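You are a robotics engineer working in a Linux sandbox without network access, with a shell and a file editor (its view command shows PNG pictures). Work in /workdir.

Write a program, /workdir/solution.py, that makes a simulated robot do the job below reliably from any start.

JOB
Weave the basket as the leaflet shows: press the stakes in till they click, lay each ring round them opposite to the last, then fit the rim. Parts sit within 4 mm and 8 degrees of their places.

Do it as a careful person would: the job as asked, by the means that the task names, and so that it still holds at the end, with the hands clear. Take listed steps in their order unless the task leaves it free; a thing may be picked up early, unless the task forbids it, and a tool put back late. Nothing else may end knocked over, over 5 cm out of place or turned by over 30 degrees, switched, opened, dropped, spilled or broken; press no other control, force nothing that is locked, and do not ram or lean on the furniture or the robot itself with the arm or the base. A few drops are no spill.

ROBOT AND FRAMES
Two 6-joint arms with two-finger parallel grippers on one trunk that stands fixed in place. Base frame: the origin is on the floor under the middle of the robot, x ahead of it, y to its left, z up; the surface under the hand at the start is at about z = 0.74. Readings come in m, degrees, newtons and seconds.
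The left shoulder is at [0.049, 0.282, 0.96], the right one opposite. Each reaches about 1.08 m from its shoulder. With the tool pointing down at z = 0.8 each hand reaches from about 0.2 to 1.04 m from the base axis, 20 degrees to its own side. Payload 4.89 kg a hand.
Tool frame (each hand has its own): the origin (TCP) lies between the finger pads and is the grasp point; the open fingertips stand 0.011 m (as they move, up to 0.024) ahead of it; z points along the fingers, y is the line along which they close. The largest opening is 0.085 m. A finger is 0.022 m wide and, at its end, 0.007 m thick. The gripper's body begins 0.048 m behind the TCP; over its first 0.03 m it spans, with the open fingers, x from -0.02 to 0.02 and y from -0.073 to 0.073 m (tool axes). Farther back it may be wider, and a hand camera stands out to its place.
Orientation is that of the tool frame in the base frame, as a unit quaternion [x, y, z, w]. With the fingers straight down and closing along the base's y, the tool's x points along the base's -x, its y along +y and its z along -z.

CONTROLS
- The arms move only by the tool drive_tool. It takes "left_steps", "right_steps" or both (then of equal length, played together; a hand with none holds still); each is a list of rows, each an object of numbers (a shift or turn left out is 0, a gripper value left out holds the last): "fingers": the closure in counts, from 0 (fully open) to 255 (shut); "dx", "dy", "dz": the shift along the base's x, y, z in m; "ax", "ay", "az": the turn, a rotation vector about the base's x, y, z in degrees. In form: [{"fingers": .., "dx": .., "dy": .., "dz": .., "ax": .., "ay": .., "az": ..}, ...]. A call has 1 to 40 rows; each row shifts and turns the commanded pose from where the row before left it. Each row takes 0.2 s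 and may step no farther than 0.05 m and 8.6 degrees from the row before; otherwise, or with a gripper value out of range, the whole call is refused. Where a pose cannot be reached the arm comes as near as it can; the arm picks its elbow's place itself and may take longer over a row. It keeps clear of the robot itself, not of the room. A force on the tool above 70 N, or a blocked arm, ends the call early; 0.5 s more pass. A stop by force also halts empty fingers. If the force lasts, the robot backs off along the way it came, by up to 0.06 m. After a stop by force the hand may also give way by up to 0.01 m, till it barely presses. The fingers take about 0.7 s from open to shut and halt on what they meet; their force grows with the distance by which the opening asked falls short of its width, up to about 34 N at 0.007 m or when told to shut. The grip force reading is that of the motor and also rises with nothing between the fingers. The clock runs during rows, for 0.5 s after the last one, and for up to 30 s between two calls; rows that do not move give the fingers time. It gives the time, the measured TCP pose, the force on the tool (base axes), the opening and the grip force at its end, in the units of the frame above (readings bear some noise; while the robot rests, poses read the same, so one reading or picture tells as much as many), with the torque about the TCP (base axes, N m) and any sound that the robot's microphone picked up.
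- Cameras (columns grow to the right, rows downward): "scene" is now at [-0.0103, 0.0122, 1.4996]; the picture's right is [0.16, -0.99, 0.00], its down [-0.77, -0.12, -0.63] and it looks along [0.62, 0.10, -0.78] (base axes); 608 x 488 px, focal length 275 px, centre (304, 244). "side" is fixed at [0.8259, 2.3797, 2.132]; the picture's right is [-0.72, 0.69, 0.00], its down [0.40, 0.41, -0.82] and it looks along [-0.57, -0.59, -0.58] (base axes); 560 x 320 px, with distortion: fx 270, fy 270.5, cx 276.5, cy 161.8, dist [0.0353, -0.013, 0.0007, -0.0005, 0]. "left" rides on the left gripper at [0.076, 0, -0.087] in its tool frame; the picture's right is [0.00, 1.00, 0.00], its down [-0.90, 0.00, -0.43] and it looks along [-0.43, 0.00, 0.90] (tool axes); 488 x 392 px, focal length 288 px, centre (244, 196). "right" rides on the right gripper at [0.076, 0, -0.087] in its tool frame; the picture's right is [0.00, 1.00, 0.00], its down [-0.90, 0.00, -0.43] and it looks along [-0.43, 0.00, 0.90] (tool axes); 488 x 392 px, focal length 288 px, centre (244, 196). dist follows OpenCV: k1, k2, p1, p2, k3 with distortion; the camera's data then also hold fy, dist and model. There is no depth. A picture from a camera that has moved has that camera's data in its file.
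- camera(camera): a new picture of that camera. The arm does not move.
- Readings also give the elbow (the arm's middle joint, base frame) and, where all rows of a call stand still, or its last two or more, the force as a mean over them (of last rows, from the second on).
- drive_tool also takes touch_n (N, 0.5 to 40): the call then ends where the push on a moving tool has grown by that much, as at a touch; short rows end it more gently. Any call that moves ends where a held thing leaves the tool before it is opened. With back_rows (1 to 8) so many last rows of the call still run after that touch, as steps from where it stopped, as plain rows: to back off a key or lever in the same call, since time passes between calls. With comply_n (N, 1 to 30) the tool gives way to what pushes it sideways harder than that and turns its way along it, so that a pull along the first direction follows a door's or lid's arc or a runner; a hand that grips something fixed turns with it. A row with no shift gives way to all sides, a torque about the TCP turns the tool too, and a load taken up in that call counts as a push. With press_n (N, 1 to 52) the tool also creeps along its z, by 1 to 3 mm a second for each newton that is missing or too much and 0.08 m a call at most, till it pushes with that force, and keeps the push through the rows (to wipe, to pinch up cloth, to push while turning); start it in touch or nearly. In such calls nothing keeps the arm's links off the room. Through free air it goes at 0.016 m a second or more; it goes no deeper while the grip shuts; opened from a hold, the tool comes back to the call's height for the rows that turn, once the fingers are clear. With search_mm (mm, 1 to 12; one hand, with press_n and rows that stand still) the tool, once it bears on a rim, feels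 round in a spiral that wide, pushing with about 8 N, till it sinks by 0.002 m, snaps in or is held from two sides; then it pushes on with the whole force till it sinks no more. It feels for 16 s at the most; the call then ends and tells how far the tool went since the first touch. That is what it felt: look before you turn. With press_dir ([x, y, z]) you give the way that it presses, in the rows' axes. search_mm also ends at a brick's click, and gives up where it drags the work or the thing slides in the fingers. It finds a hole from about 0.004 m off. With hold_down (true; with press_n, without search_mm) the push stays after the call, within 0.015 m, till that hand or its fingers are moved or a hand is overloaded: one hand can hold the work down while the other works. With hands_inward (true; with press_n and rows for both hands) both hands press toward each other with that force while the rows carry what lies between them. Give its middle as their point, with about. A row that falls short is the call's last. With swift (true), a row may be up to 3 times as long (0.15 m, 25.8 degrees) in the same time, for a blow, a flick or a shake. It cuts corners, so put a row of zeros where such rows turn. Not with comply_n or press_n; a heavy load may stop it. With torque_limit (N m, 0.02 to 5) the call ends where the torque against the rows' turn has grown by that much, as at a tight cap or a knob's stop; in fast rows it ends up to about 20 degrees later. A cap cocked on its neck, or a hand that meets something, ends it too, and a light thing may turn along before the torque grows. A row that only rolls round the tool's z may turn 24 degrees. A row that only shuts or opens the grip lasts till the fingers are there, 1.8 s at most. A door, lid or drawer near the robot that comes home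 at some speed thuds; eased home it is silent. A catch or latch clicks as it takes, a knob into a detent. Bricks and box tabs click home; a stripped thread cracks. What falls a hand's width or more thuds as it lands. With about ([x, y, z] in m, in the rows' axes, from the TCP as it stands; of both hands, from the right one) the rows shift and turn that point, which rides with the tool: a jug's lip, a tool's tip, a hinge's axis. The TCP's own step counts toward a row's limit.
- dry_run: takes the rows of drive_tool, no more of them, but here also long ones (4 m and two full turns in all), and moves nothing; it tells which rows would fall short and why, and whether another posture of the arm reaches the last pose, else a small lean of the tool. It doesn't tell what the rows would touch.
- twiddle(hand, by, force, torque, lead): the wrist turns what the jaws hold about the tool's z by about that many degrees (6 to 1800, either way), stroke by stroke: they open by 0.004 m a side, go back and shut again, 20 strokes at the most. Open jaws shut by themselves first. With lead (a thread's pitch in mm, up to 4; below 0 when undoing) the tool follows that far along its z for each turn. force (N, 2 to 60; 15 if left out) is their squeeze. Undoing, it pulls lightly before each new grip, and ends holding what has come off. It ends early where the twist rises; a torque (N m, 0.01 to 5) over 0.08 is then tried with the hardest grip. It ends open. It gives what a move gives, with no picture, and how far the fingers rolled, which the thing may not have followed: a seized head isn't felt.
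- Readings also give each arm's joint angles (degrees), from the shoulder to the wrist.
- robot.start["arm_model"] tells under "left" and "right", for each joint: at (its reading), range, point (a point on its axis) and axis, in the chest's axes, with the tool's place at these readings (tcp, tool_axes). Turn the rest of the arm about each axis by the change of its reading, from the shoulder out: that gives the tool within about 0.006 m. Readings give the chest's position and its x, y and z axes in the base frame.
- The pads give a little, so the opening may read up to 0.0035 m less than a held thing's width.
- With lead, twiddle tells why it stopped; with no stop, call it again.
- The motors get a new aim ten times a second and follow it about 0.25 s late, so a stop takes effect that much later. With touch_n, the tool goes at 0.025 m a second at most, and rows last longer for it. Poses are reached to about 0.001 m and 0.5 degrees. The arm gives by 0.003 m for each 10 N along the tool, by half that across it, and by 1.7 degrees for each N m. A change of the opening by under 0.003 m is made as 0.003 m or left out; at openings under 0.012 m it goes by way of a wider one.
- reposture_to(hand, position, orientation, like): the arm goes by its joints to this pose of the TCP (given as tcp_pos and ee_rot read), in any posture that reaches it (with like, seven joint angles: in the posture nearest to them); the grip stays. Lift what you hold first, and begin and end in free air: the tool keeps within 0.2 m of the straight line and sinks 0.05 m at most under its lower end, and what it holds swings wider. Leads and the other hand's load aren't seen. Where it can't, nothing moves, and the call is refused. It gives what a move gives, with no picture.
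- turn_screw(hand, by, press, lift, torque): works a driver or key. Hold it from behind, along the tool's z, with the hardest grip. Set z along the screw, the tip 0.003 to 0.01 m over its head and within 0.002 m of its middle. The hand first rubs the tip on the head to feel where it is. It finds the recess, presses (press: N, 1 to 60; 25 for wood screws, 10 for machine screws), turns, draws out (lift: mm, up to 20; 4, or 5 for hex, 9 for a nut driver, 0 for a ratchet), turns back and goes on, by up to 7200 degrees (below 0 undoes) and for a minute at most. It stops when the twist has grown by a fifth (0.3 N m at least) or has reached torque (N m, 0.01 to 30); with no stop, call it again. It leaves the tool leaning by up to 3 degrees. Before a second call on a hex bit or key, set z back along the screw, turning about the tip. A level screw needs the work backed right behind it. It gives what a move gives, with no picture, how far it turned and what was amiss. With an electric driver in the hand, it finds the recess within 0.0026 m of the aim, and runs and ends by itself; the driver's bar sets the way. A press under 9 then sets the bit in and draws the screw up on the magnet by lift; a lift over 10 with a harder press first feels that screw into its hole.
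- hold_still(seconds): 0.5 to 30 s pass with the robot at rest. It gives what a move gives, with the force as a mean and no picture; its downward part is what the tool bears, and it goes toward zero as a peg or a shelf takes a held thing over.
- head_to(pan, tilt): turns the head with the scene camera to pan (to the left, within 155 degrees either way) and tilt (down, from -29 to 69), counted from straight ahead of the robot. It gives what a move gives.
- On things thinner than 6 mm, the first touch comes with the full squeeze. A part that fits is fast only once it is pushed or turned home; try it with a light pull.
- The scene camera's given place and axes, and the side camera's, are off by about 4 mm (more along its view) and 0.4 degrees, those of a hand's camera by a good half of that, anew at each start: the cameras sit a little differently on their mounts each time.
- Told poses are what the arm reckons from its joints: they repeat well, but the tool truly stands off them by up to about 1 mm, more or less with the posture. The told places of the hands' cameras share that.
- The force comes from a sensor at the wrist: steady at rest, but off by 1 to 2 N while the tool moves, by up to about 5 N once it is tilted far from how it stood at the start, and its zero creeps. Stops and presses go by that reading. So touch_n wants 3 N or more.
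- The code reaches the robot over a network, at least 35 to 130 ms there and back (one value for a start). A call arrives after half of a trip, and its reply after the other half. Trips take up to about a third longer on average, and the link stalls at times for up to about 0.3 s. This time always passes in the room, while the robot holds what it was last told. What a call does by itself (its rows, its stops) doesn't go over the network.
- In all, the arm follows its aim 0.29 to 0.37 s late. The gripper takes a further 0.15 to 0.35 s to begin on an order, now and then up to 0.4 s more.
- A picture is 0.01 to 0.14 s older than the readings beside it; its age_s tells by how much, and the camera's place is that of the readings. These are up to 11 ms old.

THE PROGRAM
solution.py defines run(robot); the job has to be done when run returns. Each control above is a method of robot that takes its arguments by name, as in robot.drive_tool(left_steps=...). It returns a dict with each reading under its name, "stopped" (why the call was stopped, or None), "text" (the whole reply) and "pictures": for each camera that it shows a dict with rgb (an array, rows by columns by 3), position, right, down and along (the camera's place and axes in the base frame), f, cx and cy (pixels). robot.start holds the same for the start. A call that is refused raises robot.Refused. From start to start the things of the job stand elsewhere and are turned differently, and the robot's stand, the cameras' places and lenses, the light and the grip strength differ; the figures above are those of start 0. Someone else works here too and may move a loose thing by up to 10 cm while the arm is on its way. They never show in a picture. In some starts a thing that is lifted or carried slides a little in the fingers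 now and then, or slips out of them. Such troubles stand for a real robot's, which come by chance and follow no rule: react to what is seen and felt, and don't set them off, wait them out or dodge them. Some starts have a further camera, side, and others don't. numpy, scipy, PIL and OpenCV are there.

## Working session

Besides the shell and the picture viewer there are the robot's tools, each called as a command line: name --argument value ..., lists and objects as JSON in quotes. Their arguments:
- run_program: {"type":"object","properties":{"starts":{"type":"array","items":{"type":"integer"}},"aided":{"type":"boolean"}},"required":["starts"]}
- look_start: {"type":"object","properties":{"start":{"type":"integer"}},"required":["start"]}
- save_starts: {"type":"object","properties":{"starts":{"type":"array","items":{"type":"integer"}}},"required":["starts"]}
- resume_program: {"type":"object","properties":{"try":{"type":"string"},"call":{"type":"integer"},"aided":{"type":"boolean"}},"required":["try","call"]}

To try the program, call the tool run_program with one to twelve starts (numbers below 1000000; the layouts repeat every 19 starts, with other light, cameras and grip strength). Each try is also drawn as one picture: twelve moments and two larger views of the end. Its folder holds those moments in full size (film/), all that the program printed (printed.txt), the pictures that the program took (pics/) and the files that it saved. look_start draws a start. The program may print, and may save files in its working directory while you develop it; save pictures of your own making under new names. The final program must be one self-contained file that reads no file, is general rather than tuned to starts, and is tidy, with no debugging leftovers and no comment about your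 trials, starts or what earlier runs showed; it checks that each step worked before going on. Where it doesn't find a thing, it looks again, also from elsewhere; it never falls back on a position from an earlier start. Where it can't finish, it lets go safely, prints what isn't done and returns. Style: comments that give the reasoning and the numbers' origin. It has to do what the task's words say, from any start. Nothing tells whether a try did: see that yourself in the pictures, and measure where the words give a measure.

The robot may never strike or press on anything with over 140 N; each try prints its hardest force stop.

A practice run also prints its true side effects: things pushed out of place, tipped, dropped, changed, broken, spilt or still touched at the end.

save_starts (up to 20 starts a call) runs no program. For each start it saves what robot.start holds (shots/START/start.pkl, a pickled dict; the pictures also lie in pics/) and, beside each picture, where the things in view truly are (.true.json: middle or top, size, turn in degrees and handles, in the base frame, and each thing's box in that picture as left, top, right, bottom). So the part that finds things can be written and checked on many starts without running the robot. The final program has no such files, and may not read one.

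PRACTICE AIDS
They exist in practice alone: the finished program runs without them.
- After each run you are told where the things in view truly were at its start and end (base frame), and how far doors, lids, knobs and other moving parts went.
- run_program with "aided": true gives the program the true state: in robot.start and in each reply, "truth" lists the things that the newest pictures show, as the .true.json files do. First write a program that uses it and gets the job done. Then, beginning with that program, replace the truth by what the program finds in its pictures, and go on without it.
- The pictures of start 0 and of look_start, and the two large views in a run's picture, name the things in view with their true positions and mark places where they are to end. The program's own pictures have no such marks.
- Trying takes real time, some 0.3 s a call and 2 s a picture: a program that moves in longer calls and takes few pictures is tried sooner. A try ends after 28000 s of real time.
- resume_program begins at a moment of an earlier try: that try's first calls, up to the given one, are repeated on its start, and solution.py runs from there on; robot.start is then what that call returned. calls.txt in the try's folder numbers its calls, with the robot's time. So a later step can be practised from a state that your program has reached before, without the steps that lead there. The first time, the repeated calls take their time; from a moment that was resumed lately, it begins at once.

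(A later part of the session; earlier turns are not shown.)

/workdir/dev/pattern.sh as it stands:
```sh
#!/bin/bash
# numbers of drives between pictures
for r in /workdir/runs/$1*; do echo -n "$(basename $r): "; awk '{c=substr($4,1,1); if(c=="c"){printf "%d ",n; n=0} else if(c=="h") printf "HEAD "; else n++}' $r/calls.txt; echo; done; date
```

run_program --starts '[49,50,51,52,53,54,55,56]'

```text
start 49: the program ran to its end; ended at 608 s after 331 calls; force stops 0; side effects: none; picture: runs/022_start49/film.png
truly, at the start (base frame, m): orange wavy ring middle [0.472, 0.106, 0.745], turned -120.0 degrees; orange wavy ring middle [0.54, -0.248, 0.745], turned -45.0 degrees; white wavy ring middle [0.66, 0.283, 0.745], turned -83.0 degrees; green wavy ring middle [0.66, -0.122, 0.745], turned -52.0 degrees; green wavy ring middle [0.443, -0.056, 0.745], turned -88.0 degrees; white wavy ring middle [0.478, 0.253, 0.745], turned -8.0 degrees; orange wavy ring middle [0.66, -0.247, 0.745], turned -97.0 degrees; orange wavy ring middle [0.66, 0.157, 0.745], turned -45.0 degrees; basket rim middle [0.76, 0.017, 0.744], turned -80.0 degrees; rolled paper stake middle [0.758, -0.137, 0.802], turned 90.0 degrees; rolled paper stake middle [0.758, -0.177, 0.802], turned 90.0 degrees; rolled paper stake middle [0.758, -0.217, 0.802], turned 90.0 degrees; rolled paper stake middle [0.758, -0.258, 0.802], turned 90.0 degrees; rolled paper stake middle [0.802, -0.177, 0.802], turned 90.0 degrees; rolled paper stake middle [0.802, -0.217, 0.802], turned 90.0 degrees; rolled paper stake middle [0.802, -0.257, 0.802], turned 90.0 degrees
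truly, at the end (base frame, m): orange wavy ring middle [0.605, 0.019, 0.773], turned -87.0 degrees; orange wavy ring middle [0.607, 0.018, 0.783], turned -44.0 degrees; white wavy ring middle [0.606, 0.018, 0.822], turned -44.0 degrees; green wavy ring middle [0.605, 0.017, 0.813], turned -89.0 degrees; green wavy ring middle [0.605, 0.017, 0.803], turned -45.0 degrees; white wavy ring middle [0.606, 0.016, 0.793], turned -89.0 degrees; orange wavy ring middle [0.604, 0.017, 0.842], turned -134.0 degrees; orange wavy ring middle [0.605, 0.017, 0.832], turned -89.0 degrees; basket rim middle [0.605, 0.018, 0.851], turned -89.0 degrees; rolled paper stake middle [0.576, 0.046, 0.812], turned 136.0 degrees; rolled paper stake middle [0.605, 0.058, 0.812], turned 151.0 degrees; rolled paper stake middle [0.577, -0.011, 0.812], turned -164.0 degrees; rolled paper stake middle [0.606, -0.022, 0.812], turned 120.0 degrees; rolled paper stake middle [0.565, 0.017, 0.812], turned 166.0 degrees; rolled paper stake middle [0.633, 0.047, 0.812], turned -15.0 degrees; rolled paper stake middle [0.645, 0.018, 0.812], turned -164.0 degrees
Done: eight stakes clicked in; eight rings and the rim seen in their places.

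start 50: the program ran to its end; ended at 730 s after 402 calls; force stops 0; side effects: none; picture: runs/022_start50/film.png
truly, at the start (base frame, m): orange wavy ring middle [0.485, 0.212, 0.745], turned -74.0 degrees; orange wavy ring middle [0.539, -0.15, 0.745], turned -51.0 degrees; white wavy ring middle [0.713, 0.385, 0.745], turned -83.0 degrees; green wavy ring middle [0.71, -0.022, 0.745], turned -52.0 degrees; green wavy ring middle [0.478, 0.046, 0.745], turned 130.0 degrees; white wavy ring middle [0.556, 0.366, 0.745], turned -67.0 degrees; orange wavy ring middle [0.689, -0.153, 0.745], turned -94.0 degrees; orange wavy ring middle [0.71, 0.257, 0.745], turned -45.0 degrees; basket rim middle [0.808, 0.117, 0.744], turned -88.0 degrees; rolled paper stake middle [0.808, -0.038, 0.802], turned 90.0 degrees; rolled paper stake middle [0.808, -0.078, 0.802], turned 90.0 degrees; rolled paper stake middle [0.808, -0.118, 0.802], turned 90.0 degrees; rolled paper stake middle [0.808, -0.158, 0.801], turned 90.0 degrees; rolled paper stake middle [0.852, -0.077, 0.802], turned 90.0 degrees; rolled paper stake middle [0.852, -0.117, 0.802], turned 90.0 degrees; rolled paper stake middle [0.852, -0.158, 0.801], turned 90.0 degrees
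truly, at the end (base frame, m): orange wavy ring middle [0.656, 0.116, 0.783], turned -45.0 degrees; orange wavy ring middle [0.654, 0.116, 0.773], turned 1.0 degrees; white wavy ring middle [0.655, 0.118, 0.822], turned -134.0 degrees; green wavy ring middle [0.655, 0.117, 0.803], turned -46.0 degrees; green wavy ring middle [0.655, 0.117, 0.813], turned -179.0 degrees; white wavy ring middle [0.656, 0.117, 0.793], turned -90.0 degrees; orange wavy ring middle [0.655, 0.117, 0.842], turned -135.0 degrees; orange wavy ring middle [0.656, 0.118, 0.832], turned -89.0 degrees; basket rim middle [0.655, 0.117, 0.851], turned -90.0 degrees; rolled paper stake middle [0.626, 0.145, 0.812], turned 74.0 degrees; rolled paper stake middle [0.654, 0.157, 0.812], turned 42.0 degrees; rolled paper stake middle [0.627, 0.089, 0.812], turned -165.0 degrees; rolled paper stake middle [0.655, 0.077, 0.812], turned 120.0 degrees; rolled paper stake middle [0.615, 0.117, 0.812], turned 166.0 degrees; rolled paper stake middle [0.683, 0.146, 0.812], turned 100.0 degrees; rolled paper stake middle [0.695, 0.118, 0.812], turned -165.0 degrees
The stake slipped from the fingers.
The green ring slipped from the fingers.
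Done: eight stakes clicked in; eight rings and the rim seen in their places.

start 51: the program ran to its end; ended at 660 s after 365 calls; force stops 0; side effects: none; picture: runs/022_start51/film.png
truly, at the start (base frame, m): orange wavy ring middle [0.5, 0.116, 0.745], turned -132.0 degrees; orange wavy ring middle [0.47, -0.139, 0.745], turned -15.0 degrees; white wavy ring middle [0.726, 0.332, 0.745], turned -84.0 degrees; green wavy ring middle [0.71, -0.072, 0.745], turned -52.0 degrees; green wavy ring middle [0.59, -0.072, 0.745], turned -90.0 degrees; white wavy ring middle [0.52, 0.326, 0.745], turned -33.0 degrees; orange wavy ring middle [0.719, -0.192, 0.745], turned -90.0 degrees; orange wavy ring middle [0.747, 0.208, 0.745], turned -41.0 degrees; basket rim middle [0.81, 0.067, 0.744], turned -80.0 degrees; rolled paper stake middle [0.808, -0.168, 0.802], turned 90.0 degrees; rolled paper stake middle [0.808, -0.208, 0.801], turned 90.0 degrees; rolled paper stake middle [0.852, -0.127, 0.802], turned 90.0 degrees; rolled paper stake middle [0.852, -0.167, 0.802], turned 90.0 degrees; rolled paper stake middle [0.852, -0.208, 0.801], turned 90.0 degrees; coin cell middle [0.57, -0.377, 0.756], turned -90.0 degrees; flame cap middle [0.57, -0.308, 0.755], turned 90.0 degrees
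truly, at the end (base frame, m): orange wavy ring middle [0.654, 0.068, 0.773], turned -88.0 degrees; orange wavy ring middle [0.655, 0.067, 0.832], turned 0.0 degrees; white wavy ring middle [0.655, 0.067, 0.822], turned -135.0 degrees; green wavy ring middle [0.655, 0.068, 0.813], turned 0.0 degrees; green wavy ring middle [0.656, 0.067, 0.803], turned -46.0 degrees; white wavy ring middle [0.656, 0.069, 0.793], turned 0.0 degrees; orange wavy ring middle [0.656, 0.068, 0.783], turned -134.0 degrees; orange wavy ring middle [0.655, 0.068, 0.842], turned -45.0 degrees; basket rim middle [0.655, 0.068, 0.851], turned -45.0 degrees; rolled paper stake middle [0.627, 0.095, 0.812], turned 60.0 degrees; rolled paper stake middle [0.655, 0.107, 0.812], turned 150.0 degrees; rolled paper stake middle [0.627, 0.039, 0.812], turned -164.0 degrees; rolled paper stake middle [0.655, 0.027, 0.812], turned 120.0 degrees; rolled paper stake middle [0.615, 0.067, 0.812], turned 164.0 degrees; rolled paper stake middle [0.683, 0.095, 0.812], turned 165.0 degrees; rolled paper stake middle [0.695, 0.067, 0.812], turned 135.0 degrees
Done: eight stakes clicked in; eight rings and the rim seen in their places.

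start 52: the program ran to its end; ended at 688 s after 341 calls; force stops 0; side effects: none; picture: runs/022_start52/film.png
truly, at the start (base frame, m): orange wavy ring middle [0.606, 0.059, 0.745], turned -92.0 degrees; orange wavy ring middle [0.627, -0.254, 0.745], turned -30.0 degrees; white wavy ring middle [0.832, 0.28, 0.745], turned -86.0 degrees; green wavy ring middle [0.81, -0.122, 0.745], turned -52.0 degrees; green wavy ring middle [0.598, -0.097, 0.745], turned -108.0 degrees; white wavy ring middle [0.617, 0.248, 0.745], turned -33.0 degrees; orange wavy ring middle [0.796, -0.248, 0.745], turned -91.0 degrees; orange wavy ring middle [0.81, 0.158, 0.745], turned -45.0 degrees; basket rim middle [0.91, 0.018, 0.744], turned -80.0 degrees; rolled paper stake middle [0.908, -0.137, 0.802], turned 90.0 degrees; rolled paper stake middle [0.908, -0.177, 0.802], turned 90.0 degrees; rolled paper stake middle [0.908, -0.217, 0.802], turned 90.0 degrees; rolled paper stake middle [0.908, -0.257, 0.801], turned 90.0 degrees; rolled paper stake middle [0.952, -0.137, 0.802], turned 90.0 degrees; rolled paper stake middle [0.952, -0.177, 0.802], turned 90.0 degrees; rolled paper stake middle [0.952, -0.217, 0.802], turned 90.0 degrees
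truly, at the end (base frame, m): orange wavy ring middle [0.756, 0.017, 0.783], turned -133.0 degrees; orange wavy ring middle [0.755, 0.019, 0.773], turned 2.0 degrees; white wavy ring middle [0.756, 0.017, 0.822], turned -134.0 degrees; green wavy ring middle [0.756, 0.018, 0.803], turned -44.0 degrees; green wavy ring middle [0.755, 0.017, 0.813], turned -88.0 degrees; white wavy ring middle [0.754, 0.017, 0.793], turned -90.0 degrees; orange wavy ring middle [0.755, 0.018, 0.842], turned -134.0 degrees; orange wavy ring middle [0.755, 0.018, 0.832], turned -89.0 degrees; basket rim middle [0.755, 0.018, 0.851], turned -89.0 degrees; rolled paper stake middle [0.726, 0.045, 0.812], turned 136.0 degrees; rolled paper stake middle [0.754, 0.058, 0.812], turned 150.0 degrees; rolled paper stake middle [0.727, -0.011, 0.812], turned -163.0 degrees; rolled paper stake middle [0.755, -0.022, 0.812], turned 121.0 degrees; rolled paper stake middle [0.715, 0.017, 0.812], turned 166.0 degrees; rolled paper stake middle [0.782, 0.047, 0.812], turned -14.0 degrees; rolled paper stake middle [0.794, 0.019, 0.812], turned -163.0 degrees
Done: eight stakes clicked in; eight rings and the rim seen in their places.

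start 53: the program ran to its end; ended at 664 s after 348 calls; force stops 0; side effects: none; picture: runs/022_start53/film.png
truly, at the start (base frame, m): orange wavy ring middle [0.465, 0.29, 0.745], turned -83.0 degrees; orange wavy ring middle [0.54, -0.097, 0.745], turned -45.0 degrees; white wavy ring middle [0.674, 0.44, 0.745], turned -85.0 degrees; green wavy ring middle [0.66, 0.028, 0.745], turned -52.0 degrees; green wavy ring middle [0.447, 0.116, 0.745], turned -70.0 degrees; white wavy ring middle [0.48, 0.432, 0.745], turned -44.0 degrees; orange wavy ring middle [0.674, -0.1, 0.745], turned -97.0 degrees; orange wavy ring middle [0.721, 0.309, 0.745], turned -98.0 degrees; basket rim middle [0.76, 0.168, 0.744], turned -80.0 degrees; rolled paper stake middle [0.758, 0.013, 0.802], turned 90.0 degrees; rolled paper stake middle [0.758, -0.027, 0.802], turned 90.0 degrees; rolled paper stake middle [0.758, -0.067, 0.802], turned 90.0 degrees; rolled paper stake middle [0.758, -0.107, 0.801], turned 90.0 degrees; rolled paper stake middle [0.802, 0.013, 0.802], turned 90.0 degrees; rolled paper stake middle [0.802, -0.027, 0.802], turned 90.0 degrees; rolled paper stake middle [0.802, -0.067, 0.802], turned 90.0 degrees
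truly, at the end (base frame, m): orange wavy ring middle [0.605, 0.168, 0.842], turned -45.0 degrees; orange wavy ring middle [0.605, 0.167, 0.773], turned 0.0 degrees; white wavy ring middle [0.606, 0.168, 0.822], turned -45.0 degrees; green wavy ring middle [0.606, 0.168, 0.803], turned -45.0 degrees; green wavy ring middle [0.606, 0.166, 0.813], turned -88.0 degrees; white wavy ring middle [0.606, 0.167, 0.793], turned -90.0 degrees; orange wavy ring middle [0.605, 0.168, 0.783], turned -45.0 degrees; orange wavy ring middle [0.605, 0.167, 0.832], turned -180.0 degrees; basket rim middle [0.605, 0.168, 0.851], turned -45.0 degrees; rolled paper stake middle [0.577, 0.195, 0.812], turned 120.0 degrees; rolled paper stake middle [0.605, 0.207, 0.812], turned 135.0 degrees; rolled paper stake middle [0.577, 0.139, 0.812], turned 91.0 degrees; rolled paper stake middle [0.605, 0.127, 0.812], turned 121.0 degrees; rolled paper stake middle [0.565, 0.167, 0.812], turned -165.0 degrees; rolled paper stake middle [0.633, 0.196, 0.812], turned 91.0 degrees; rolled paper stake middle [0.645, 0.167, 0.812], turned 120.0 degrees
Done: eight stakes clicked in; eight rings and the rim seen in their places.

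start 54: the program ran to its end; ended at 711 s after 378 calls; force stops 0; side effects: none; picture: runs/022_start54/film.png
truly, at the start (base frame, m): orange wavy ring middle [0.549, 0.247, 0.745], turned -88.0 degrees; orange wavy ring middle [0.59, -0.148, 0.745], turned -45.0 degrees; white wavy ring middle [0.726, 0.377, 0.745], turned -90.0 degrees; green wavy ring middle [0.71, -0.022, 0.745], turned -52.0 degrees; green wavy ring middle [0.501, 0.068, 0.745], turned -107.0 degrees; white wavy ring middle [0.59, 0.382, 0.745], turned -38.0 degrees; orange wavy ring middle [0.714, -0.154, 0.745], turned -82.0 degrees; orange wavy ring middle [0.71, 0.257, 0.745], turned -45.0 degrees; basket rim middle [0.81, 0.117, 0.744], turned -80.0 degrees; rolled paper stake middle [0.808, -0.038, 0.802], turned 90.0 degrees; rolled paper stake middle [0.808, -0.078, 0.802], turned 90.0 degrees; rolled paper stake middle [0.808, -0.118, 0.802], turned 90.0 degrees; rolled paper stake middle [0.808, -0.158, 0.801], turned 90.0 degrees; rolled paper stake middle [0.852, -0.038, 0.802], turned 90.0 degrees; rolled paper stake middle [0.852, -0.077, 0.802], turned 90.0 degrees; rolled paper stake middle [0.852, -0.117, 0.802], turned 90.0 degrees
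truly, at the end (base frame, m): orange wavy ring middle [0.655, 0.118, 0.842], turned -45.0 degrees; orange wavy ring middle [0.654, 0.117, 0.832], turned -91.0 degrees; white wavy ring middle [0.656, 0.118, 0.822], turned -135.0 degrees; green wavy ring middle [0.655, 0.118, 0.803], turned -45.0 degrees; green wavy ring middle [0.656, 0.117, 0.813], turned -91.0 degrees; white wavy ring middle [0.656, 0.117, 0.793], turned -180.0 degrees; orange wavy ring middle [0.656, 0.119, 0.773], turned -91.0 degrees; orange wavy ring middle [0.656, 0.118, 0.783], turned -46.0 degrees; basket rim middle [0.655, 0.117, 0.851], turned -45.0 degrees; rolled paper stake middle [0.627, 0.146, 0.812], turned 74.0 degrees; rolled paper stake middle [0.655, 0.157, 0.812], turned 75.0 degrees; rolled paper stake middle [0.626, 0.089, 0.812], turned -166.0 degrees; rolled paper stake middle [0.655, 0.077, 0.812], turned 119.0 degrees; rolled paper stake middle [0.615, 0.118, 0.812], turned 164.0 degrees; rolled paper stake middle [0.683, 0.146, 0.812], turned 165.0 degrees; rolled paper stake middle [0.695, 0.117, 0.812], turned -166.0 degrees
Done: eight stakes clicked in; eight rings and the rim seen in their places.

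start 55: the program ran to its end; ended at 674 s after 330 calls; force stops 0; side effects: none; picture: runs/022_start55/film.png
truly, at the start (base frame, m): orange wavy ring middle [0.494, 0.091, 0.745], turned -130.0 degrees; orange wavy ring middle [0.492, -0.244, 0.745], turned -21.0 degrees; white wavy ring middle [0.71, 0.283, 0.745], turned -83.0 degrees; green wavy ring middle [0.71, -0.122, 0.745], turned -52.0 degrees; green wavy ring middle [0.496, -0.072, 0.745], turned -52.0 degrees; white wavy ring middle [0.534, 0.256, 0.745], turned -62.0 degrees; orange wavy ring middle [0.702, -0.243, 0.745], turned -91.0 degrees; orange wavy ring middle [0.71, 0.158, 0.745], turned -45.0 degrees; basket rim middle [0.81, 0.018, 0.744], turned -80.0 degrees; rolled paper stake middle [0.808, -0.137, 0.802], turned 90.0 degrees; rolled paper stake middle [0.808, -0.177, 0.802], turned 90.0 degrees; rolled paper stake middle [0.808, -0.217, 0.802], turned 90.0 degrees; rolled paper stake middle [0.808, -0.257, 0.801], turned 90.0 degrees; rolled paper stake middle [0.852, -0.137, 0.802], turned 90.0 degrees; rolled paper stake middle [0.852, -0.177, 0.802], turned 90.0 degrees; rolled paper stake middle [0.852, -0.217, 0.802], turned 90.0 degrees
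truly, at the end (base frame, m): orange wavy ring middle [0.655, 0.017, 0.842], turned -135.0 degrees; orange wavy ring middle [0.657, 0.018, 0.783], turned -44.0 degrees; white wavy ring middle [0.655, 0.018, 0.822], turned -45.0 degrees; green wavy ring middle [0.656, 0.018, 0.813], turned -90.0 degrees; green wavy ring middle [0.657, 0.018, 0.803], turned -45.0 degrees; white wavy ring middle [0.656, 0.017, 0.793], turned -91.0 degrees; orange wavy ring middle [0.656, 0.018, 0.832], turned -90.0 degrees; orange wavy ring middle [0.655, 0.02, 0.773], turned -90.0 degrees; basket rim middle [0.655, 0.018, 0.851], turned -90.0 degrees; rolled paper stake middle [0.627, 0.047, 0.812], turned 135.0 degrees; rolled paper stake middle [0.655, 0.058, 0.812], turned 150.0 degrees; rolled paper stake middle [0.627, -0.01, 0.812], turned -164.0 degrees; rolled paper stake middle [0.655, -0.022, 0.812], turned 119.0 degrees; rolled paper stake middle [0.615, 0.018, 0.812], turned -149.0 degrees; rolled paper stake middle [0.683, 0.047, 0.812], turned -15.0 degrees; rolled paper stake middle [0.695, 0.018, 0.812], turned -165.0 degrees
Done: eight stakes clicked in; eight rings and the rim seen in their places.

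start 56: the program ran to its end; ended at 662 s after 351 calls; force stops 0; side effects: none; picture: runs/022_start56/film.png
truly, at the start (base frame, m): orange wavy ring middle [0.489, 0.253, 0.745], turned -91.0 degrees; orange wavy ring middle [0.45, -0.147, 0.745], turned -20.0 degrees; white wavy ring middle [0.682, 0.39, 0.745], turned -84.0 degrees; green wavy ring middle [0.66, -0.022, 0.745], turned -52.0 degrees; green wavy ring middle [0.527, -0.012, 0.745], turned -90.0 degrees; white wavy ring middle [0.54, 0.382, 0.745], turned -38.0 degrees; orange wavy ring middle [0.653, -0.15, 0.745], turned -95.0 degrees; orange wavy ring middle [0.712, 0.257, 0.745], turned -35.0 degrees; basket rim middle [0.76, 0.117, 0.744], turned -80.0 degrees; rolled paper stake middle [0.758, -0.038, 0.802], turned 90.0 degrees; rolled paper stake middle [0.758, -0.078, 0.802], turned 90.0 degrees; rolled paper stake middle [0.758, -0.118, 0.802], turned 90.0 degrees; rolled paper stake middle [0.758, -0.158, 0.801], turned 90.0 degrees; rolled paper stake middle [0.802, -0.038, 0.802], turned 90.0 degrees; rolled paper stake middle [0.802, -0.077, 0.802], turned 90.0 degrees; rolled paper stake middle [0.802, -0.117, 0.802], turned 90.0 degrees
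truly, at the end (base frame, m): orange wavy ring middle [0.607, 0.118, 0.832], turned -90.0 degrees; orange wavy ring middle [0.605, 0.119, 0.773], turned 0.0 degrees; white wavy ring middle [0.607, 0.118, 0.822], turned -44.0 degrees; green wavy ring middle [0.606, 0.118, 0.813], turned -89.0 degrees; green wavy ring middle [0.607, 0.117, 0.803], turned -44.0 degrees; white wavy ring middle [0.604, 0.118, 0.793], turned 179.0 degrees; orange wavy ring middle [0.604, 0.117, 0.783], turned -135.0 degrees; orange wavy ring middle [0.606, 0.118, 0.842], turned -45.0 degrees; basket rim middle [0.606, 0.118, 0.851], turned -90.0 degrees; rolled paper stake middle [0.577, 0.146, 0.812], turned 75.0 degrees; rolled paper stake middle [0.605, 0.158, 0.812], turned 75.0 degrees; rolled paper stake middle [0.577, 0.089, 0.812], turned -165.0 degrees; rolled paper stake middle [0.605, 0.078, 0.812], turned 120.0 degrees; rolled paper stake middle [0.565, 0.117, 0.812], turned 165.0 degrees; rolled paper stake middle [0.633, 0.146, 0.812], turned -15.0 degrees; rolled paper stake middle [0.645, 0.118, 0.812], turned -165.0 degrees
Done: eight stakes clicked in; eight rings and the rim seen in their places.
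```

run_program --starts '[57,58,59,60,61,62]'

```text
start 57: the program ran to its end; ended at 663 s after 332 calls; force stops 0; side effects: none; picture: runs/023_start57/film.png
truly, at the start (base frame, m): orange wavy ring middle [0.413, 0.153, 0.745], turned -90.0 degrees; orange wavy ring middle [0.54, -0.148, 0.745], turned -45.0 degrees; white wavy ring middle [0.708, 0.388, 0.745], turned -82.0 degrees; green wavy ring middle [0.66, -0.022, 0.745], turned -52.0 degrees; green wavy ring middle [0.505, -0.016, 0.745], turned -96.0 degrees; white wavy ring middle [0.531, 0.283, 0.745], turned -3.0 degrees; orange wavy ring middle [0.66, -0.147, 0.745], turned -97.0 degrees; orange wavy ring middle [0.66, 0.257, 0.745], turned -45.0 degrees; basket rim middle [0.76, 0.117, 0.744], turned -80.0 degrees; rolled paper stake middle [0.758, -0.038, 0.802], turned 90.0 degrees; rolled paper stake middle [0.758, -0.078, 0.802], turned 90.0 degrees; rolled paper stake middle [0.758, -0.118, 0.802], turned 90.0 degrees; rolled paper stake middle [0.758, -0.158, 0.801], turned 90.0 degrees; rolled paper stake middle [0.802, -0.038, 0.802], turned 90.0 degrees; rolled paper stake middle [0.802, -0.077, 0.802], turned 90.0 degrees; rolled paper stake middle [0.802, -0.117, 0.802], turned 90.0 degrees
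truly, at the end (base frame, m): orange wavy ring middle [0.607, 0.117, 0.783], turned -47.0 degrees; orange wavy ring middle [0.606, 0.118, 0.773], turned -2.0 degrees; white wavy ring middle [0.606, 0.118, 0.822], turned -136.0 degrees; green wavy ring middle [0.605, 0.118, 0.813], turned -1.0 degrees; green wavy ring middle [0.606, 0.117, 0.803], turned -46.0 degrees; white wavy ring middle [0.605, 0.118, 0.793], turned -1.0 degrees; orange wavy ring middle [0.605, 0.118, 0.832], turned 179.0 degrees; orange wavy ring middle [0.605, 0.118, 0.842], turned -46.0 degrees; basket rim middle [0.605, 0.117, 0.851], turned -46.0 degrees; rolled paper stake middle [0.578, 0.146, 0.812], turned 74.0 degrees; rolled paper stake middle [0.606, 0.157, 0.812], turned 61.0 degrees; rolled paper stake middle [0.577, 0.09, 0.812], turned -166.0 degrees; rolled paper stake middle [0.605, 0.077, 0.812], turned 119.0 degrees; rolled paper stake middle [0.565, 0.118, 0.812], turned 164.0 degrees; rolled paper stake middle [0.634, 0.145, 0.812], turned 164.0 degrees; rolled paper stake middle [0.645, 0.116, 0.812], turned -166.0 degrees
The stake slipped from the fingers.
Done: eight stakes clicked in; eight rings and the rim seen in their places.

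start 58: the program ran to its end; ended at 674 s after 351 calls; force stops 0; side effects: none; picture: runs/023_start58/film.png
truly, at the start (base frame, m): orange wavy ring middle [0.575, 0.146, 0.745], turned -78.0 degrees; orange wavy ring middle [0.59, -0.247, 0.745], turned -45.0 degrees; white wavy ring middle [0.71, 0.283, 0.745], turned -83.0 degrees; green wavy ring middle [0.71, -0.122, 0.745], turned -52.0 degrees; green wavy ring middle [0.493, -0.026, 0.745], turned -67.0 degrees; white wavy ring middle [0.59, 0.283, 0.745], turned -38.0 degrees; orange wavy ring middle [0.715, -0.249, 0.745], turned -97.0 degrees; orange wavy ring middle [0.71, 0.158, 0.745], turned -45.0 degrees; basket rim middle [0.81, 0.018, 0.744], turned -80.0 degrees; rolled paper stake middle [0.808, -0.137, 0.802], turned 90.0 degrees; rolled paper stake middle [0.808, -0.177, 0.802], turned 90.0 degrees; rolled paper stake middle [0.808, -0.217, 0.802], turned 90.0 degrees; rolled paper stake middle [0.808, -0.257, 0.801], turned 90.0 degrees; rolled paper stake middle [0.852, -0.137, 0.802], turned 90.0 degrees; rolled paper stake middle [0.852, -0.177, 0.802], turned 90.0 degrees; rolled paper stake middle [0.852, -0.217, 0.802], turned 90.0 degrees
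truly, at the end (base frame, m): orange wavy ring middle [0.656, 0.016, 0.773], turned -88.0 degrees; orange wavy ring middle [0.657, 0.017, 0.783], turned -46.0 degrees; white wavy ring middle [0.655, 0.017, 0.822], turned -44.0 degrees; green wavy ring middle [0.655, 0.018, 0.813], turned -89.0 degrees; green wavy ring middle [0.656, 0.017, 0.803], turned -44.0 degrees; white wavy ring middle [0.656, 0.017, 0.793], turned 1.0 degrees; orange wavy ring middle [0.656, 0.018, 0.842], turned -134.0 degrees; orange wavy ring middle [0.656, 0.018, 0.832], turned -89.0 degrees; basket rim middle [0.656, 0.018, 0.851], turned -89.0 degrees; rolled paper stake middle [0.627, 0.045, 0.812], turned 136.0 degrees; rolled paper stake middle [0.655, 0.057, 0.812], turned 151.0 degrees; rolled paper stake middle [0.628, -0.011, 0.812], turned -164.0 degrees; rolled paper stake middle [0.656, -0.023, 0.812], turned 121.0 degrees; rolled paper stake middle [0.615, 0.017, 0.812], turned 166.0 degrees; rolled paper stake middle [0.683, 0.046, 0.812], turned -14.0 degrees; rolled paper stake middle [0.695, 0.018, 0.812], turned -165.0 degrees
Done: eight stakes clicked in; eight rings and the rim seen in their places.

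start 59: the program ran to its end; ended at 701 s after 363 calls; force stops 0; side effects: none; picture: runs/023_start59/film.png
truly, at the start (base frame, m): orange wavy ring middle [0.482, 0.222, 0.745], turned -101.0 degrees; orange wavy ring middle [0.54, -0.148, 0.745], turned -45.0 degrees; white wavy ring middle [0.66, 0.383, 0.745], turned -83.0 degrees; green wavy ring middle [0.66, -0.022, 0.745], turned -52.0 degrees; green wavy ring middle [0.474, 0.01, 0.745], turned -79.0 degrees; white wavy ring middle [0.531, 0.37, 0.745], turned -52.0 degrees; orange wavy ring middle [0.66, -0.147, 0.745], turned -97.0 degrees; orange wavy ring middle [0.66, 0.257, 0.745], turned -45.0 degrees; basket rim middle [0.757, 0.119, 0.744], turned -83.0 degrees; rolled paper stake middle [0.758, -0.038, 0.802], turned 90.0 degrees; rolled paper stake middle [0.758, -0.078, 0.802], turned 90.0 degrees; rolled paper stake middle [0.758, -0.118, 0.802], turned 90.0 degrees; rolled paper stake middle [0.758, -0.158, 0.801], turned 90.0 degrees; rolled paper stake middle [0.802, -0.038, 0.802], turned 90.0 degrees; rolled paper stake middle [0.802, -0.077, 0.802], turned 90.0 degrees; rolled paper stake middle [0.802, -0.117, 0.802], turned 90.0 degrees
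truly, at the end (base frame, m): orange wavy ring middle [0.605, 0.118, 0.842], turned -136.0 degrees; orange wavy ring middle [0.606, 0.117, 0.773], turned -1.0 degrees; white wavy ring middle [0.605, 0.118, 0.822], turned -135.0 degrees; green wavy ring middle [0.606, 0.118, 0.803], turned -46.0 degrees; green wavy ring middle [0.606, 0.117, 0.813], turned -90.0 degrees; white wavy ring middle [0.606, 0.117, 0.793], turned -91.0 degrees; orange wavy ring middle [0.604, 0.119, 0.783], turned -47.0 degrees; orange wavy ring middle [0.604, 0.117, 0.832], turned -90.0 degrees; basket rim middle [0.605, 0.117, 0.851], turned -45.0 degrees; rolled paper stake middle [0.577, 0.146, 0.812], turned 74.0 degrees; rolled paper stake middle [0.605, 0.158, 0.812], turned 75.0 degrees; rolled paper stake middle [0.576, 0.09, 0.812], turned 89.0 degrees; rolled paper stake middle [0.604, 0.078, 0.812], turned 90.0 degrees; rolled paper stake middle [0.565, 0.118, 0.812], turned 165.0 degrees; rolled paper stake middle [0.633, 0.146, 0.812], turned 59.0 degrees; rolled paper stake middle [0.645, 0.117, 0.812], turned 44.0 degrees
Done: eight stakes clicked in; eight rings and the rim seen in their places.

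start 60: the program ran to its end; ended at 638 s after 325 calls; force stops 0; side effects: none; picture: runs/023_start60/film.png
truly, at the start (base frame, m): orange wavy ring middle [0.623, 0.255, 0.745], turned -87.0 degrees; orange wavy ring middle [0.64, -0.148, 0.745], turned -45.0 degrees; white wavy ring middle [0.76, 0.389, 0.745], turned -84.0 degrees; green wavy ring middle [0.76, -0.022, 0.745], turned -52.0 degrees; green wavy ring middle [0.533, 0.017, 0.745], turned -63.0 degrees; white wavy ring middle [0.64, 0.382, 0.745], turned -38.0 degrees; orange wavy ring middle [0.76, -0.147, 0.745], turned -97.0 degrees; orange wavy ring middle [0.782, 0.256, 0.745], turned -61.0 degrees; basket rim middle [0.857, 0.112, 0.744], turned -90.0 degrees; rolled paper stake middle [0.858, -0.038, 0.802], turned 90.0 degrees; rolled paper stake middle [0.858, -0.118, 0.802], turned 90.0 degrees; rolled paper stake middle [0.858, -0.158, 0.801], turned 90.0 degrees; rolled paper stake middle [0.902, -0.038, 0.802], turned 90.0 degrees; rolled paper stake middle [0.902, -0.158, 0.801], turned 90.0 degrees; paper shade middle [0.71, -0.252, 0.775], turned -90.0 degrees; grooved post middle [0.818, -0.295, 0.812], turned -90.0 degrees
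truly, at the end (base frame, m): orange wavy ring middle [0.705, 0.117, 0.842], turned -46.0 degrees; orange wavy ring middle [0.706, 0.118, 0.773], turned -2.0 degrees; white wavy ring middle [0.705, 0.118, 0.822], turned -46.0 degrees; green wavy ring middle [0.705, 0.117, 0.803], turned -46.0 degrees; green wavy ring middle [0.705, 0.117, 0.813], turned -91.0 degrees; white wavy ring middle [0.706, 0.116, 0.793], turned 179.0 degrees; orange wavy ring middle [0.706, 0.117, 0.783], turned -136.0 degrees; orange wavy ring middle [0.705, 0.118, 0.832], turned -91.0 degrees; basket rim middle [0.705, 0.118, 0.851], turned -46.0 degrees; rolled paper stake middle [0.678, 0.146, 0.812], turned 59.0 degrees; rolled paper stake middle [0.706, 0.157, 0.812], turned 149.0 degrees; rolled paper stake middle [0.676, 0.089, 0.812], turned -166.0 degrees; rolled paper stake middle [0.705, 0.077, 0.812], turned 119.0 degrees; rolled paper stake middle [0.665, 0.118, 0.812], turned 164.0 degrees; rolled paper stake middle [0.734, 0.145, 0.812], turned -2.0 degrees; rolled paper stake middle [0.745, 0.116, 0.812], turned -166.0 degrees
Done: eight stakes clicked in; eight rings and the rim seen in their places.

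start 61: the program ran to its end; ended at 640 s after 337 calls; force stops 0; side effects: none; picture: runs/023_start61/film.png
truly, at the start (base frame, m): orange wavy ring middle [0.532, 0.239, 0.745], turned -84.0 degrees; orange wavy ring middle [0.59, -0.148, 0.745], turned -45.0 degrees; white wavy ring middle [0.71, 0.383, 0.745], turned -83.0 degrees; green wavy ring middle [0.71, -0.022, 0.745], turned -52.0 degrees; green wavy ring middle [0.501, 0.021, 0.745], turned -70.0 degrees; white wavy ring middle [0.549, 0.378, 0.745], turned -47.0 degrees; orange wavy ring middle [0.71, -0.147, 0.745], turned -97.0 degrees; orange wavy ring middle [0.712, 0.257, 0.745], turned -46.0 degrees; basket rim middle [0.81, 0.117, 0.744], turned -80.0 degrees; rolled paper stake middle [0.808, -0.038, 0.802], turned 90.0 degrees; rolled paper stake middle [0.808, -0.078, 0.802], turned 90.0 degrees; rolled paper stake middle [0.808, -0.118, 0.802], turned 90.0 degrees; rolled paper stake middle [0.808, -0.158, 0.801], turned 90.0 degrees; rolled paper stake middle [0.852, -0.038, 0.802], turned 90.0 degrees; rolled paper stake middle [0.852, -0.077, 0.802], turned 90.0 degrees; rolled paper stake middle [0.852, -0.117, 0.802], turned 90.0 degrees
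truly, at the end (base frame, m): orange wavy ring middle [0.655, 0.118, 0.832], turned -91.0 degrees; orange wavy ring middle [0.657, 0.118, 0.773], turned 1.0 degrees; white wavy ring middle [0.656, 0.117, 0.822], turned -135.0 degrees; green wavy ring middle [0.656, 0.117, 0.803], turned -46.0 degrees; green wavy ring middle [0.656, 0.118, 0.813], turned -91.0 degrees; white wavy ring middle [0.656, 0.117, 0.793], turned 0.0 degrees; orange wavy ring middle [0.657, 0.117, 0.783], turned -135.0 degrees; orange wavy ring middle [0.655, 0.117, 0.842], turned -46.0 degrees; basket rim middle [0.655, 0.117, 0.851], turned -45.0 degrees; rolled paper stake middle [0.628, 0.146, 0.812], turned 75.0 degrees; rolled paper stake middle [0.656, 0.157, 0.812], turned 75.0 degrees; rolled paper stake middle [0.627, 0.089, 0.812], turned -166.0 degrees; rolled paper stake middle [0.655, 0.077, 0.812], turned 120.0 degrees; rolled paper stake middle [0.616, 0.118, 0.812], turned 164.0 degrees; rolled paper stake middle [0.684, 0.145, 0.812], turned 165.0 degrees; rolled paper stake middle [0.696, 0.117, 0.812], turned 153.0 degrees
Done: eight stakes clicked in; eight rings and the rim seen in their places.

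start 62: the program ran to its end; ended at 13337 s after 7054 calls; force stops 1, the hardest at 146 N; side effects: none; picture: runs/023_start62/film.png
truly, at the start (base frame, m): orange wavy ring middle [0.669, 0.151, 0.745], turned -92.0 degrees; orange wavy ring middle [0.69, -0.247, 0.745], turned -45.0 degrees; white wavy ring middle [0.881, 0.291, 0.745], turned -93.0 degrees; green wavy ring middle [0.81, -0.122, 0.745], turned -52.0 degrees; green wavy ring middle [0.583, -0.048, 0.745], turned -111.0 degrees; white wavy ring middle [0.69, 0.283, 0.745], turned -38.0 degrees; orange wavy ring middle [0.81, -0.247, 0.745], turned -97.0 degrees; orange wavy ring middle [0.834, 0.17, 0.745], turned 13.0 degrees; basket rim middle [0.895, 0.021, 0.744], turned -80.0 degrees; rolled paper stake middle [0.908, -0.137, 0.802], turned 90.0 degrees; rolled paper stake middle [0.908, -0.177, 0.802], turned 90.0 degrees; rolled paper stake middle [0.908, -0.217, 0.802], turned 90.0 degrees; rolled paper stake middle [0.908, -0.257, 0.801], turned 90.0 degrees; rolled paper stake middle [0.952, -0.137, 0.802], turned 90.0 degrees; rolled paper stake middle [0.952, -0.177, 0.802], turned 90.0 degrees; rolled paper stake middle [0.952, -0.217, 0.802], turned 90.0 degrees
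truly, at the end (base frame, m): orange wavy ring middle [0.657, 0.227, 0.745], turned -77.0 degrees; orange wavy ring middle [0.69, -0.247, 0.745], turned -45.0 degrees; white wavy ring middle [0.881, 0.291, 0.745], turned -93.0 degrees; green wavy ring middle [0.81, -0.122, 0.745], turned -52.0 degrees; green wavy ring middle [0.583, -0.048, 0.745], turned -111.0 degrees; white wavy ring middle [0.698, 0.301, 0.745], turned -44.0 degrees; orange wavy ring middle [0.81, -0.247, 0.745], turned -97.0 degrees; orange wavy ring middle [0.834, 0.17, 0.745], turned 13.0 degrees; basket rim middle [0.895, 0.021, 0.744], turned -80.0 degrees; rolled paper stake middle [0.533, 0.221, 0.8], turned 143.0 degrees; rolled paper stake middle [0.555, 0.138, 0.743], turned -86.0 degrees; rolled paper stake middle [0.557, 0.117, 0.743], turned -86.0 degrees; rolled paper stake middle [0.556, 0.124, 0.743], turned -86.0 degrees; rolled paper stake middle [0.51, 0.099, 0.743], turned 89.0 degrees; rolled paper stake middle [0.565, 0.132, 0.743], turned 94.0 degrees; rolled paper stake middle [0.524, 0.089, 0.743], turned 89.0 degrees
The stake slipped from the fingers.
The stake slipped from the fingers.
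The stake slipped from the fingers.
The stake slipped from the fingers.
The stake slipped from the fingers.
The stake slipped from the fingers.
Stopped: the stake would not go in its place.  Not fitted: stake, stake, stake, stake, stake, stake, stake, stake, orange ring, orange ring, white ring, green ring, green ring, white ring, orange ring, orange ring, rim
```

```bash
cd /workdir; dev/pattern.sh 022; dev/pattern.sh 023; python - <<'E'
import cv2, numpy as np, glob
im=[]
for r in sorted(glob.glob('runs/02[123]_*')):
    p=sorted(glob.glob(r+'/pics/*.png'))[-1]
    i=cv2.resize(cv2.imread(p)[86:326,124:364],(320,320),interpolation=cv2.INTER_CUBIC); cv2.putText(i,r[9:],(4,20),0,0.7,(0,0,255),2); im.append(i)
im+=[im[0]*0]*(-len(im)%5)
cv2.imwrite('v/ends.png',np.vstack([np.hstack(im[i:i+5]) for i in range(0,len(im),5)]))
E
```

```text
022_start49: 2 1 1 1 1 1 1 2 2 1 1 1 1 1 2 1 8 16 14 16 13 14 13 16 9 7 6 2 7 6 3 7 6 2 7 6 2 7 6 2 7 6 2 2 1 7 6 2 7 6 2 7 6 
022_start50: 2 1 1 1 1 1 1 2 2 1 1 1 1 1 2 1 8 16 14 9 1 1 1 17 1 1 1 1 1 7 5 1 1 1 14 10 1 1 1 14 13 16 9 7 6 3 7 6 2 7 6 2 7 6 2 10 1 7 6 2 7 6 2 7 6 2 5 6 2 7 6 
022_start51: 2 1 1 1 1 1 1 2 2 1 1 1 1 1 2 1 8 15 12 1 1 1 16 14 14 15 16 12 1 1 1 16 10 7 6 2 7 5 2 7 6 2 5 6 2 7 6 2 7 6 2 7 6 2 7 6 2 7 6 
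022_start52: 2 1 1 1 1 1 1 2 2 1 1 1 1 1 2 1 8 16 15 8 1 1 1 15 13 14 11 16 7 7 6 2 7 6 3 7 6 3 7 6 2 7 6 3 7 6 2 7 6 3 7 6 3 7 6 
022_start53: 2 1 1 1 1 1 1 2 2 1 1 1 1 1 2 1 9 16 13 12 1 1 1 13 16 13 16 15 6 3 1 7 6 2 7 6 3 7 6 2 7 6 2 7 6 2 7 6 2 7 6 2 7 5 2 7 6 
022_start54: 2 1 1 1 1 1 1 2 2 1 1 1 1 1 2 2 2 8 12 1 1 1 14 16 9 1 1 1 16 8 1 1 1 14 13 15 13 9 7 6 3 7 6 2 8 6 2 7 6 2 5 6 2 7 5 2 7 6 2 7 6 2 8 6 
022_start55: 2 1 1 1 1 1 1 2 2 1 1 1 1 1 2 1 8 14 16 16 16 13 14 16 9 7 5 3 7 6 3 7 6 2 7 6 2 7 6 2 7 6 3 7 6 2 7 6 2 7 6 
022_start56: 2 1 1 1 1 1 1 2 2 1 1 1 1 1 2 1 8 11 15 6 1 1 1 16 14 12 1 1 1 16 14 13 6 7 6 2 7 6 3 8 6 2 7 6 2 7 6 2 7 6 2 7 5 2 7 5 2 7 6 
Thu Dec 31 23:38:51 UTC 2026
023_start57: 2 1 1 1 1 1 1 2 2 1 1 1 1 1 2 1 8 16 14 13 13 13 14 14 1 1 8 9 7 6 3 7 6 2 7 6 2 7 5 2 7 6 2 7 6 2 7 6 2 7 5 2 7 6 
023_start58: 2 1 1 1 1 1 1 2 2 1 1 1 1 1 2 1 8 16 14 12 1 1 1 14 16 16 16 16 7 7 6 3 7 6 3 7 6 2 7 6 2 7 6 2 7 6 2 7 6 3 7 6 2 7 6 
023_start59: 2 1 1 1 1 1 1 2 2 1 1 1 1 1 2 1 8 14 13 12 1 1 1 14 12 1 1 1 14 16 11 16 9 3 1 7 6 2 7 6 3 7 6 2 7 6 2 6 6 2 7 6 2 5 6 2 7 6 2 7 6 
023_start60: 2 1 1 1 1 1 1 2 2 1 1 1 1 1 2 1 8 16 13 14 16 16 13 13 7 7 6 2 7 6 3 8 6 2 7 6 2 7 6 2 7 6 2 7 6 2 7 6 2 8 6 
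023_start61: 2 1 1 1 1 1 1 2 2 1 1 1 1 1 2 1 8 12 16 16 16 16 16 13 7 7 5 2 7 6 3 2 1 1 1 1 7 6 2 7 6 2 7 6 2 7 6 2 7 6 2 7 6 2 7 6 
023_start62: 2 1 1 1 1 1 1 2 2 1 1 1 1 1 2 1 8 7 1 1 1 1 8 12 1 1 1 5 5 6 6 3 6 4 6 4 3 4 3 6 6 6 4 9 1 1 1 1 1 1 1 1 1 8 12 1 1 1 6 4 6 4 5 4 6 6 5 6 6 6 6 6 3 3 9 1 1 1 1 8 12 1 1 1 6 6 5 5 5 6 6 5 3 3 6 5 6 4 5 3 11 1 1 1 1 1 1 1 1 1 7 15 1 1 1 6 6 3 6 6 3 4 3 3 6 4 3 3 4 4 6 11 1 1 1 1 8 15 1 1 1 4 3 6 3 3 5 4 3 6 4 4 5 6 6 6 6 11 1 1 1 1 8 15 1 1 1 6 3 4 6 3 3 4 6 3 3 6 6 3 6 3 4 8 1 1 1 1 1 1 1 1 1 1 1 1 1 1 1 1 1 1 1 1 1 1 1 1 1 1 1 1 2 1 1 1 1 2 1 1 1 2 1 1 1 1 10 1 1 1 1 1 1 1 1 1 1 1 1 1 1 1 1 1 1 1 1 1 1 1 1 1 1 1 1 1 2 1 1 1 1 1 1 1 1 1 1 9 1 1 1 1 1 1 1 1 1 1 1 1 1 1 1 1 1 1 1 1 1 1 1 1 1 1 1 1 2 1 1 1 1 2 1 1 1 1 10 12 1 1 1 6 6 6 3 3 4 3 6 3 3 3 3 4 4 6 4 12 1 1 1 1 1 11 1 1 1 1 1 7 6 1 1 1 3 6 7 6 9 6 6 7 8 9 7 7 9 6 8 6 12 1 1 1 1 1 6 1 1 1 1 1 8 3 1 1 1 4 5 3 6 6 5 3 6 6 5 3 4 6 3 6 4 11 1 1 1 1 1 7 3 1 1 1 6 9 6 9 6 9 7 9 8 6 6 9 6 7 9 8 11 1 1 1 1 1 7 6 1 1 1 3 6 6 7 6 6 7 9 6 6 7 9 9 7 7 6 10 1 1 1 1 1 7 3 1 1 1 3 3 3 6 6 3 5 4 6 6 5 3 3 3 3 4 11 1 1 1 1 1 7 3 1 1 1 6 6 9 6 7 9 9 9 6 6 7 6 9 8 9 6 11 1 1 1 1 1 8 4 1 1 1 6 6 7 9 8 9 6 6 9 9 7 9 9 6 6 9 17 11 1 1 1 6 4 6 4 6 6 3 3 5 3 3 4 3 4 4 3 9 1 1 1 1 1 7 4 1 1 1 6 9 7 9 9 6 6 7 9 9 7 9 7 9 8 6 14 1 1 1 1 1 7 6 1 1 1 6 3 5 9 7 9 6 9 6 9 7 9 6 9 7 7 13 1 1 1 1 1 7 4 1 1 1 7 9 6 9 7 6 9 6 6 8 6 7 8 9 9 6 11 1 1 1 1 1 6 1 1 1 1 1 6 1 1 1 1 1 6 1 1 1 1 1 6 1 1 1 1 1 6 1 1 1 1 1 14 10 1 1 1 3 6 6 6 3 3 3 3 4 6 3 3 6 4 3 3 12 1 1 1 1 1 10 1 1 1 1 1 8 6 1 1 1 6 8 7 9 6 6 9 9 9 6 9 9 9 9 6 9 14 1 1 1 1 1 7 3 1 1 1 4 9 9 9 9 7 6 6 9 6 6 6 6 7 7 9 13 1 1 1 1 1 7 5 1 1 1 3 3 6 9 7 6 7 9 9 6 9 9 6 6 9 8 10 1 1 1 1 1 7 6 1 1 1 6 9 6 9 6 6 6 7 6 9 7 9 6 6 9 6 14 1 1 1 1 1 8 3 1 1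 1 6 5 6 3 4 9 7 9 8 6 7 7 6 6 9 9 13 1 1 1 1 1 7 4 1 1 1 6 9 6 7 6 6 9 6 9 6 6 6 7 6 6 9 12 1 1 1 1 1 8 1 1 1 1 1 7 4 1 1 1 8 9 8 7 9 7 6 9 6 9 9 6 6 6 7 9 19 12 1 1 1 6 6 3 6 6 3 6 4 5 4 3 6 4 6 4 6 12 1 1 1 1 1 8 3 1 1 1 5 3 9 7 6 6 7 8 9 9 6 9 8 9 9 9 11 1 1 1 1 1 6 1 1 1 1 1 6 1 1 1 1 1 6 1 1 1 1 1 8 1 1 1 1 1 7 3 1 1 1 6 4 3 6 6 6 3 6 6 6 4 4 3 3 3 6 11 1 1 1 1 1 6 1 1 1 1 1 6 1 1 1 1 1 12 12 1 1 1 5 6 3 6 6 6 6 6 6 3 4 4 6 4 3 4 10 1 1 1 1 1 10 1 1 1 1 1 8 6 1 1 1 3 4 9 7 6 6 9 6 6 7 6 6 9 9 7 9 14 1 1 1 1 1 6 1 1 1 1 1 6 1 1 1 1 1 6 1 1 1 1 1 6 1 1 1 1 1 6 1 1 1 1 1 6 1 1 1 1 1 14 10 1 1 1 6 5 4 3 4 3 6 3 6 3 4 3 6 6 6 5 9 1 1 1 1 1 6 1 1 1 1 1 6 1 1 1 1 1 6 1 1 1 1 1 6 1 1 1 1 1 10 1 1 1 1 1 8 4 1 1 1 6 6 9 7 6 9 7 7 9 9 9 6 6 6 6 7 11 1 1 1 1 1 6 1 1 1 1 1 8 6 1 1 1 1 2 2 2 2 2 2 2 2 2 2 2 2 2 2 2 7 1 1 1 1 1 7 3 1 1 1 9 7 6 6 7 7 9 8 9 6 7 9 8 9 9 6 22 14 1 1 1 3 3 6 6 3 3 3 6 6 6 6 4 4 6 3 3 9 1 1 1 1 1 7 4 1 1 1 6 6 6 9 6 7 7 9 7 9 6 8 9 7 9 9 11 1 1 1 1 1 10 1 1 1 1 1 7 5 1 1 1 9 7 6 12 1 1 1 1 1 8 4 1 1 1 6 4 6 4 4 6 5 6 4 5 6 3 3 4 3 4 11 1 1 1 1 1 6 1 1 1 1 1 10 1 1 1 1 1 6 1 1 1 1 1 6 1 1 1 1 1 6 1 1 1 1 1 1 1 1 1 1 6 1 1 1 1 1 6 1 1 1 1 1 6 1 1 1 1 1 6 1 1 1 1 1 6 1 1 1 1 1 6 1 1 1 1 1 6 1 1 1 1 1 6 1 1 1 1 1 6 1 1 1 1 1 
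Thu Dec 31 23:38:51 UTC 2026
```

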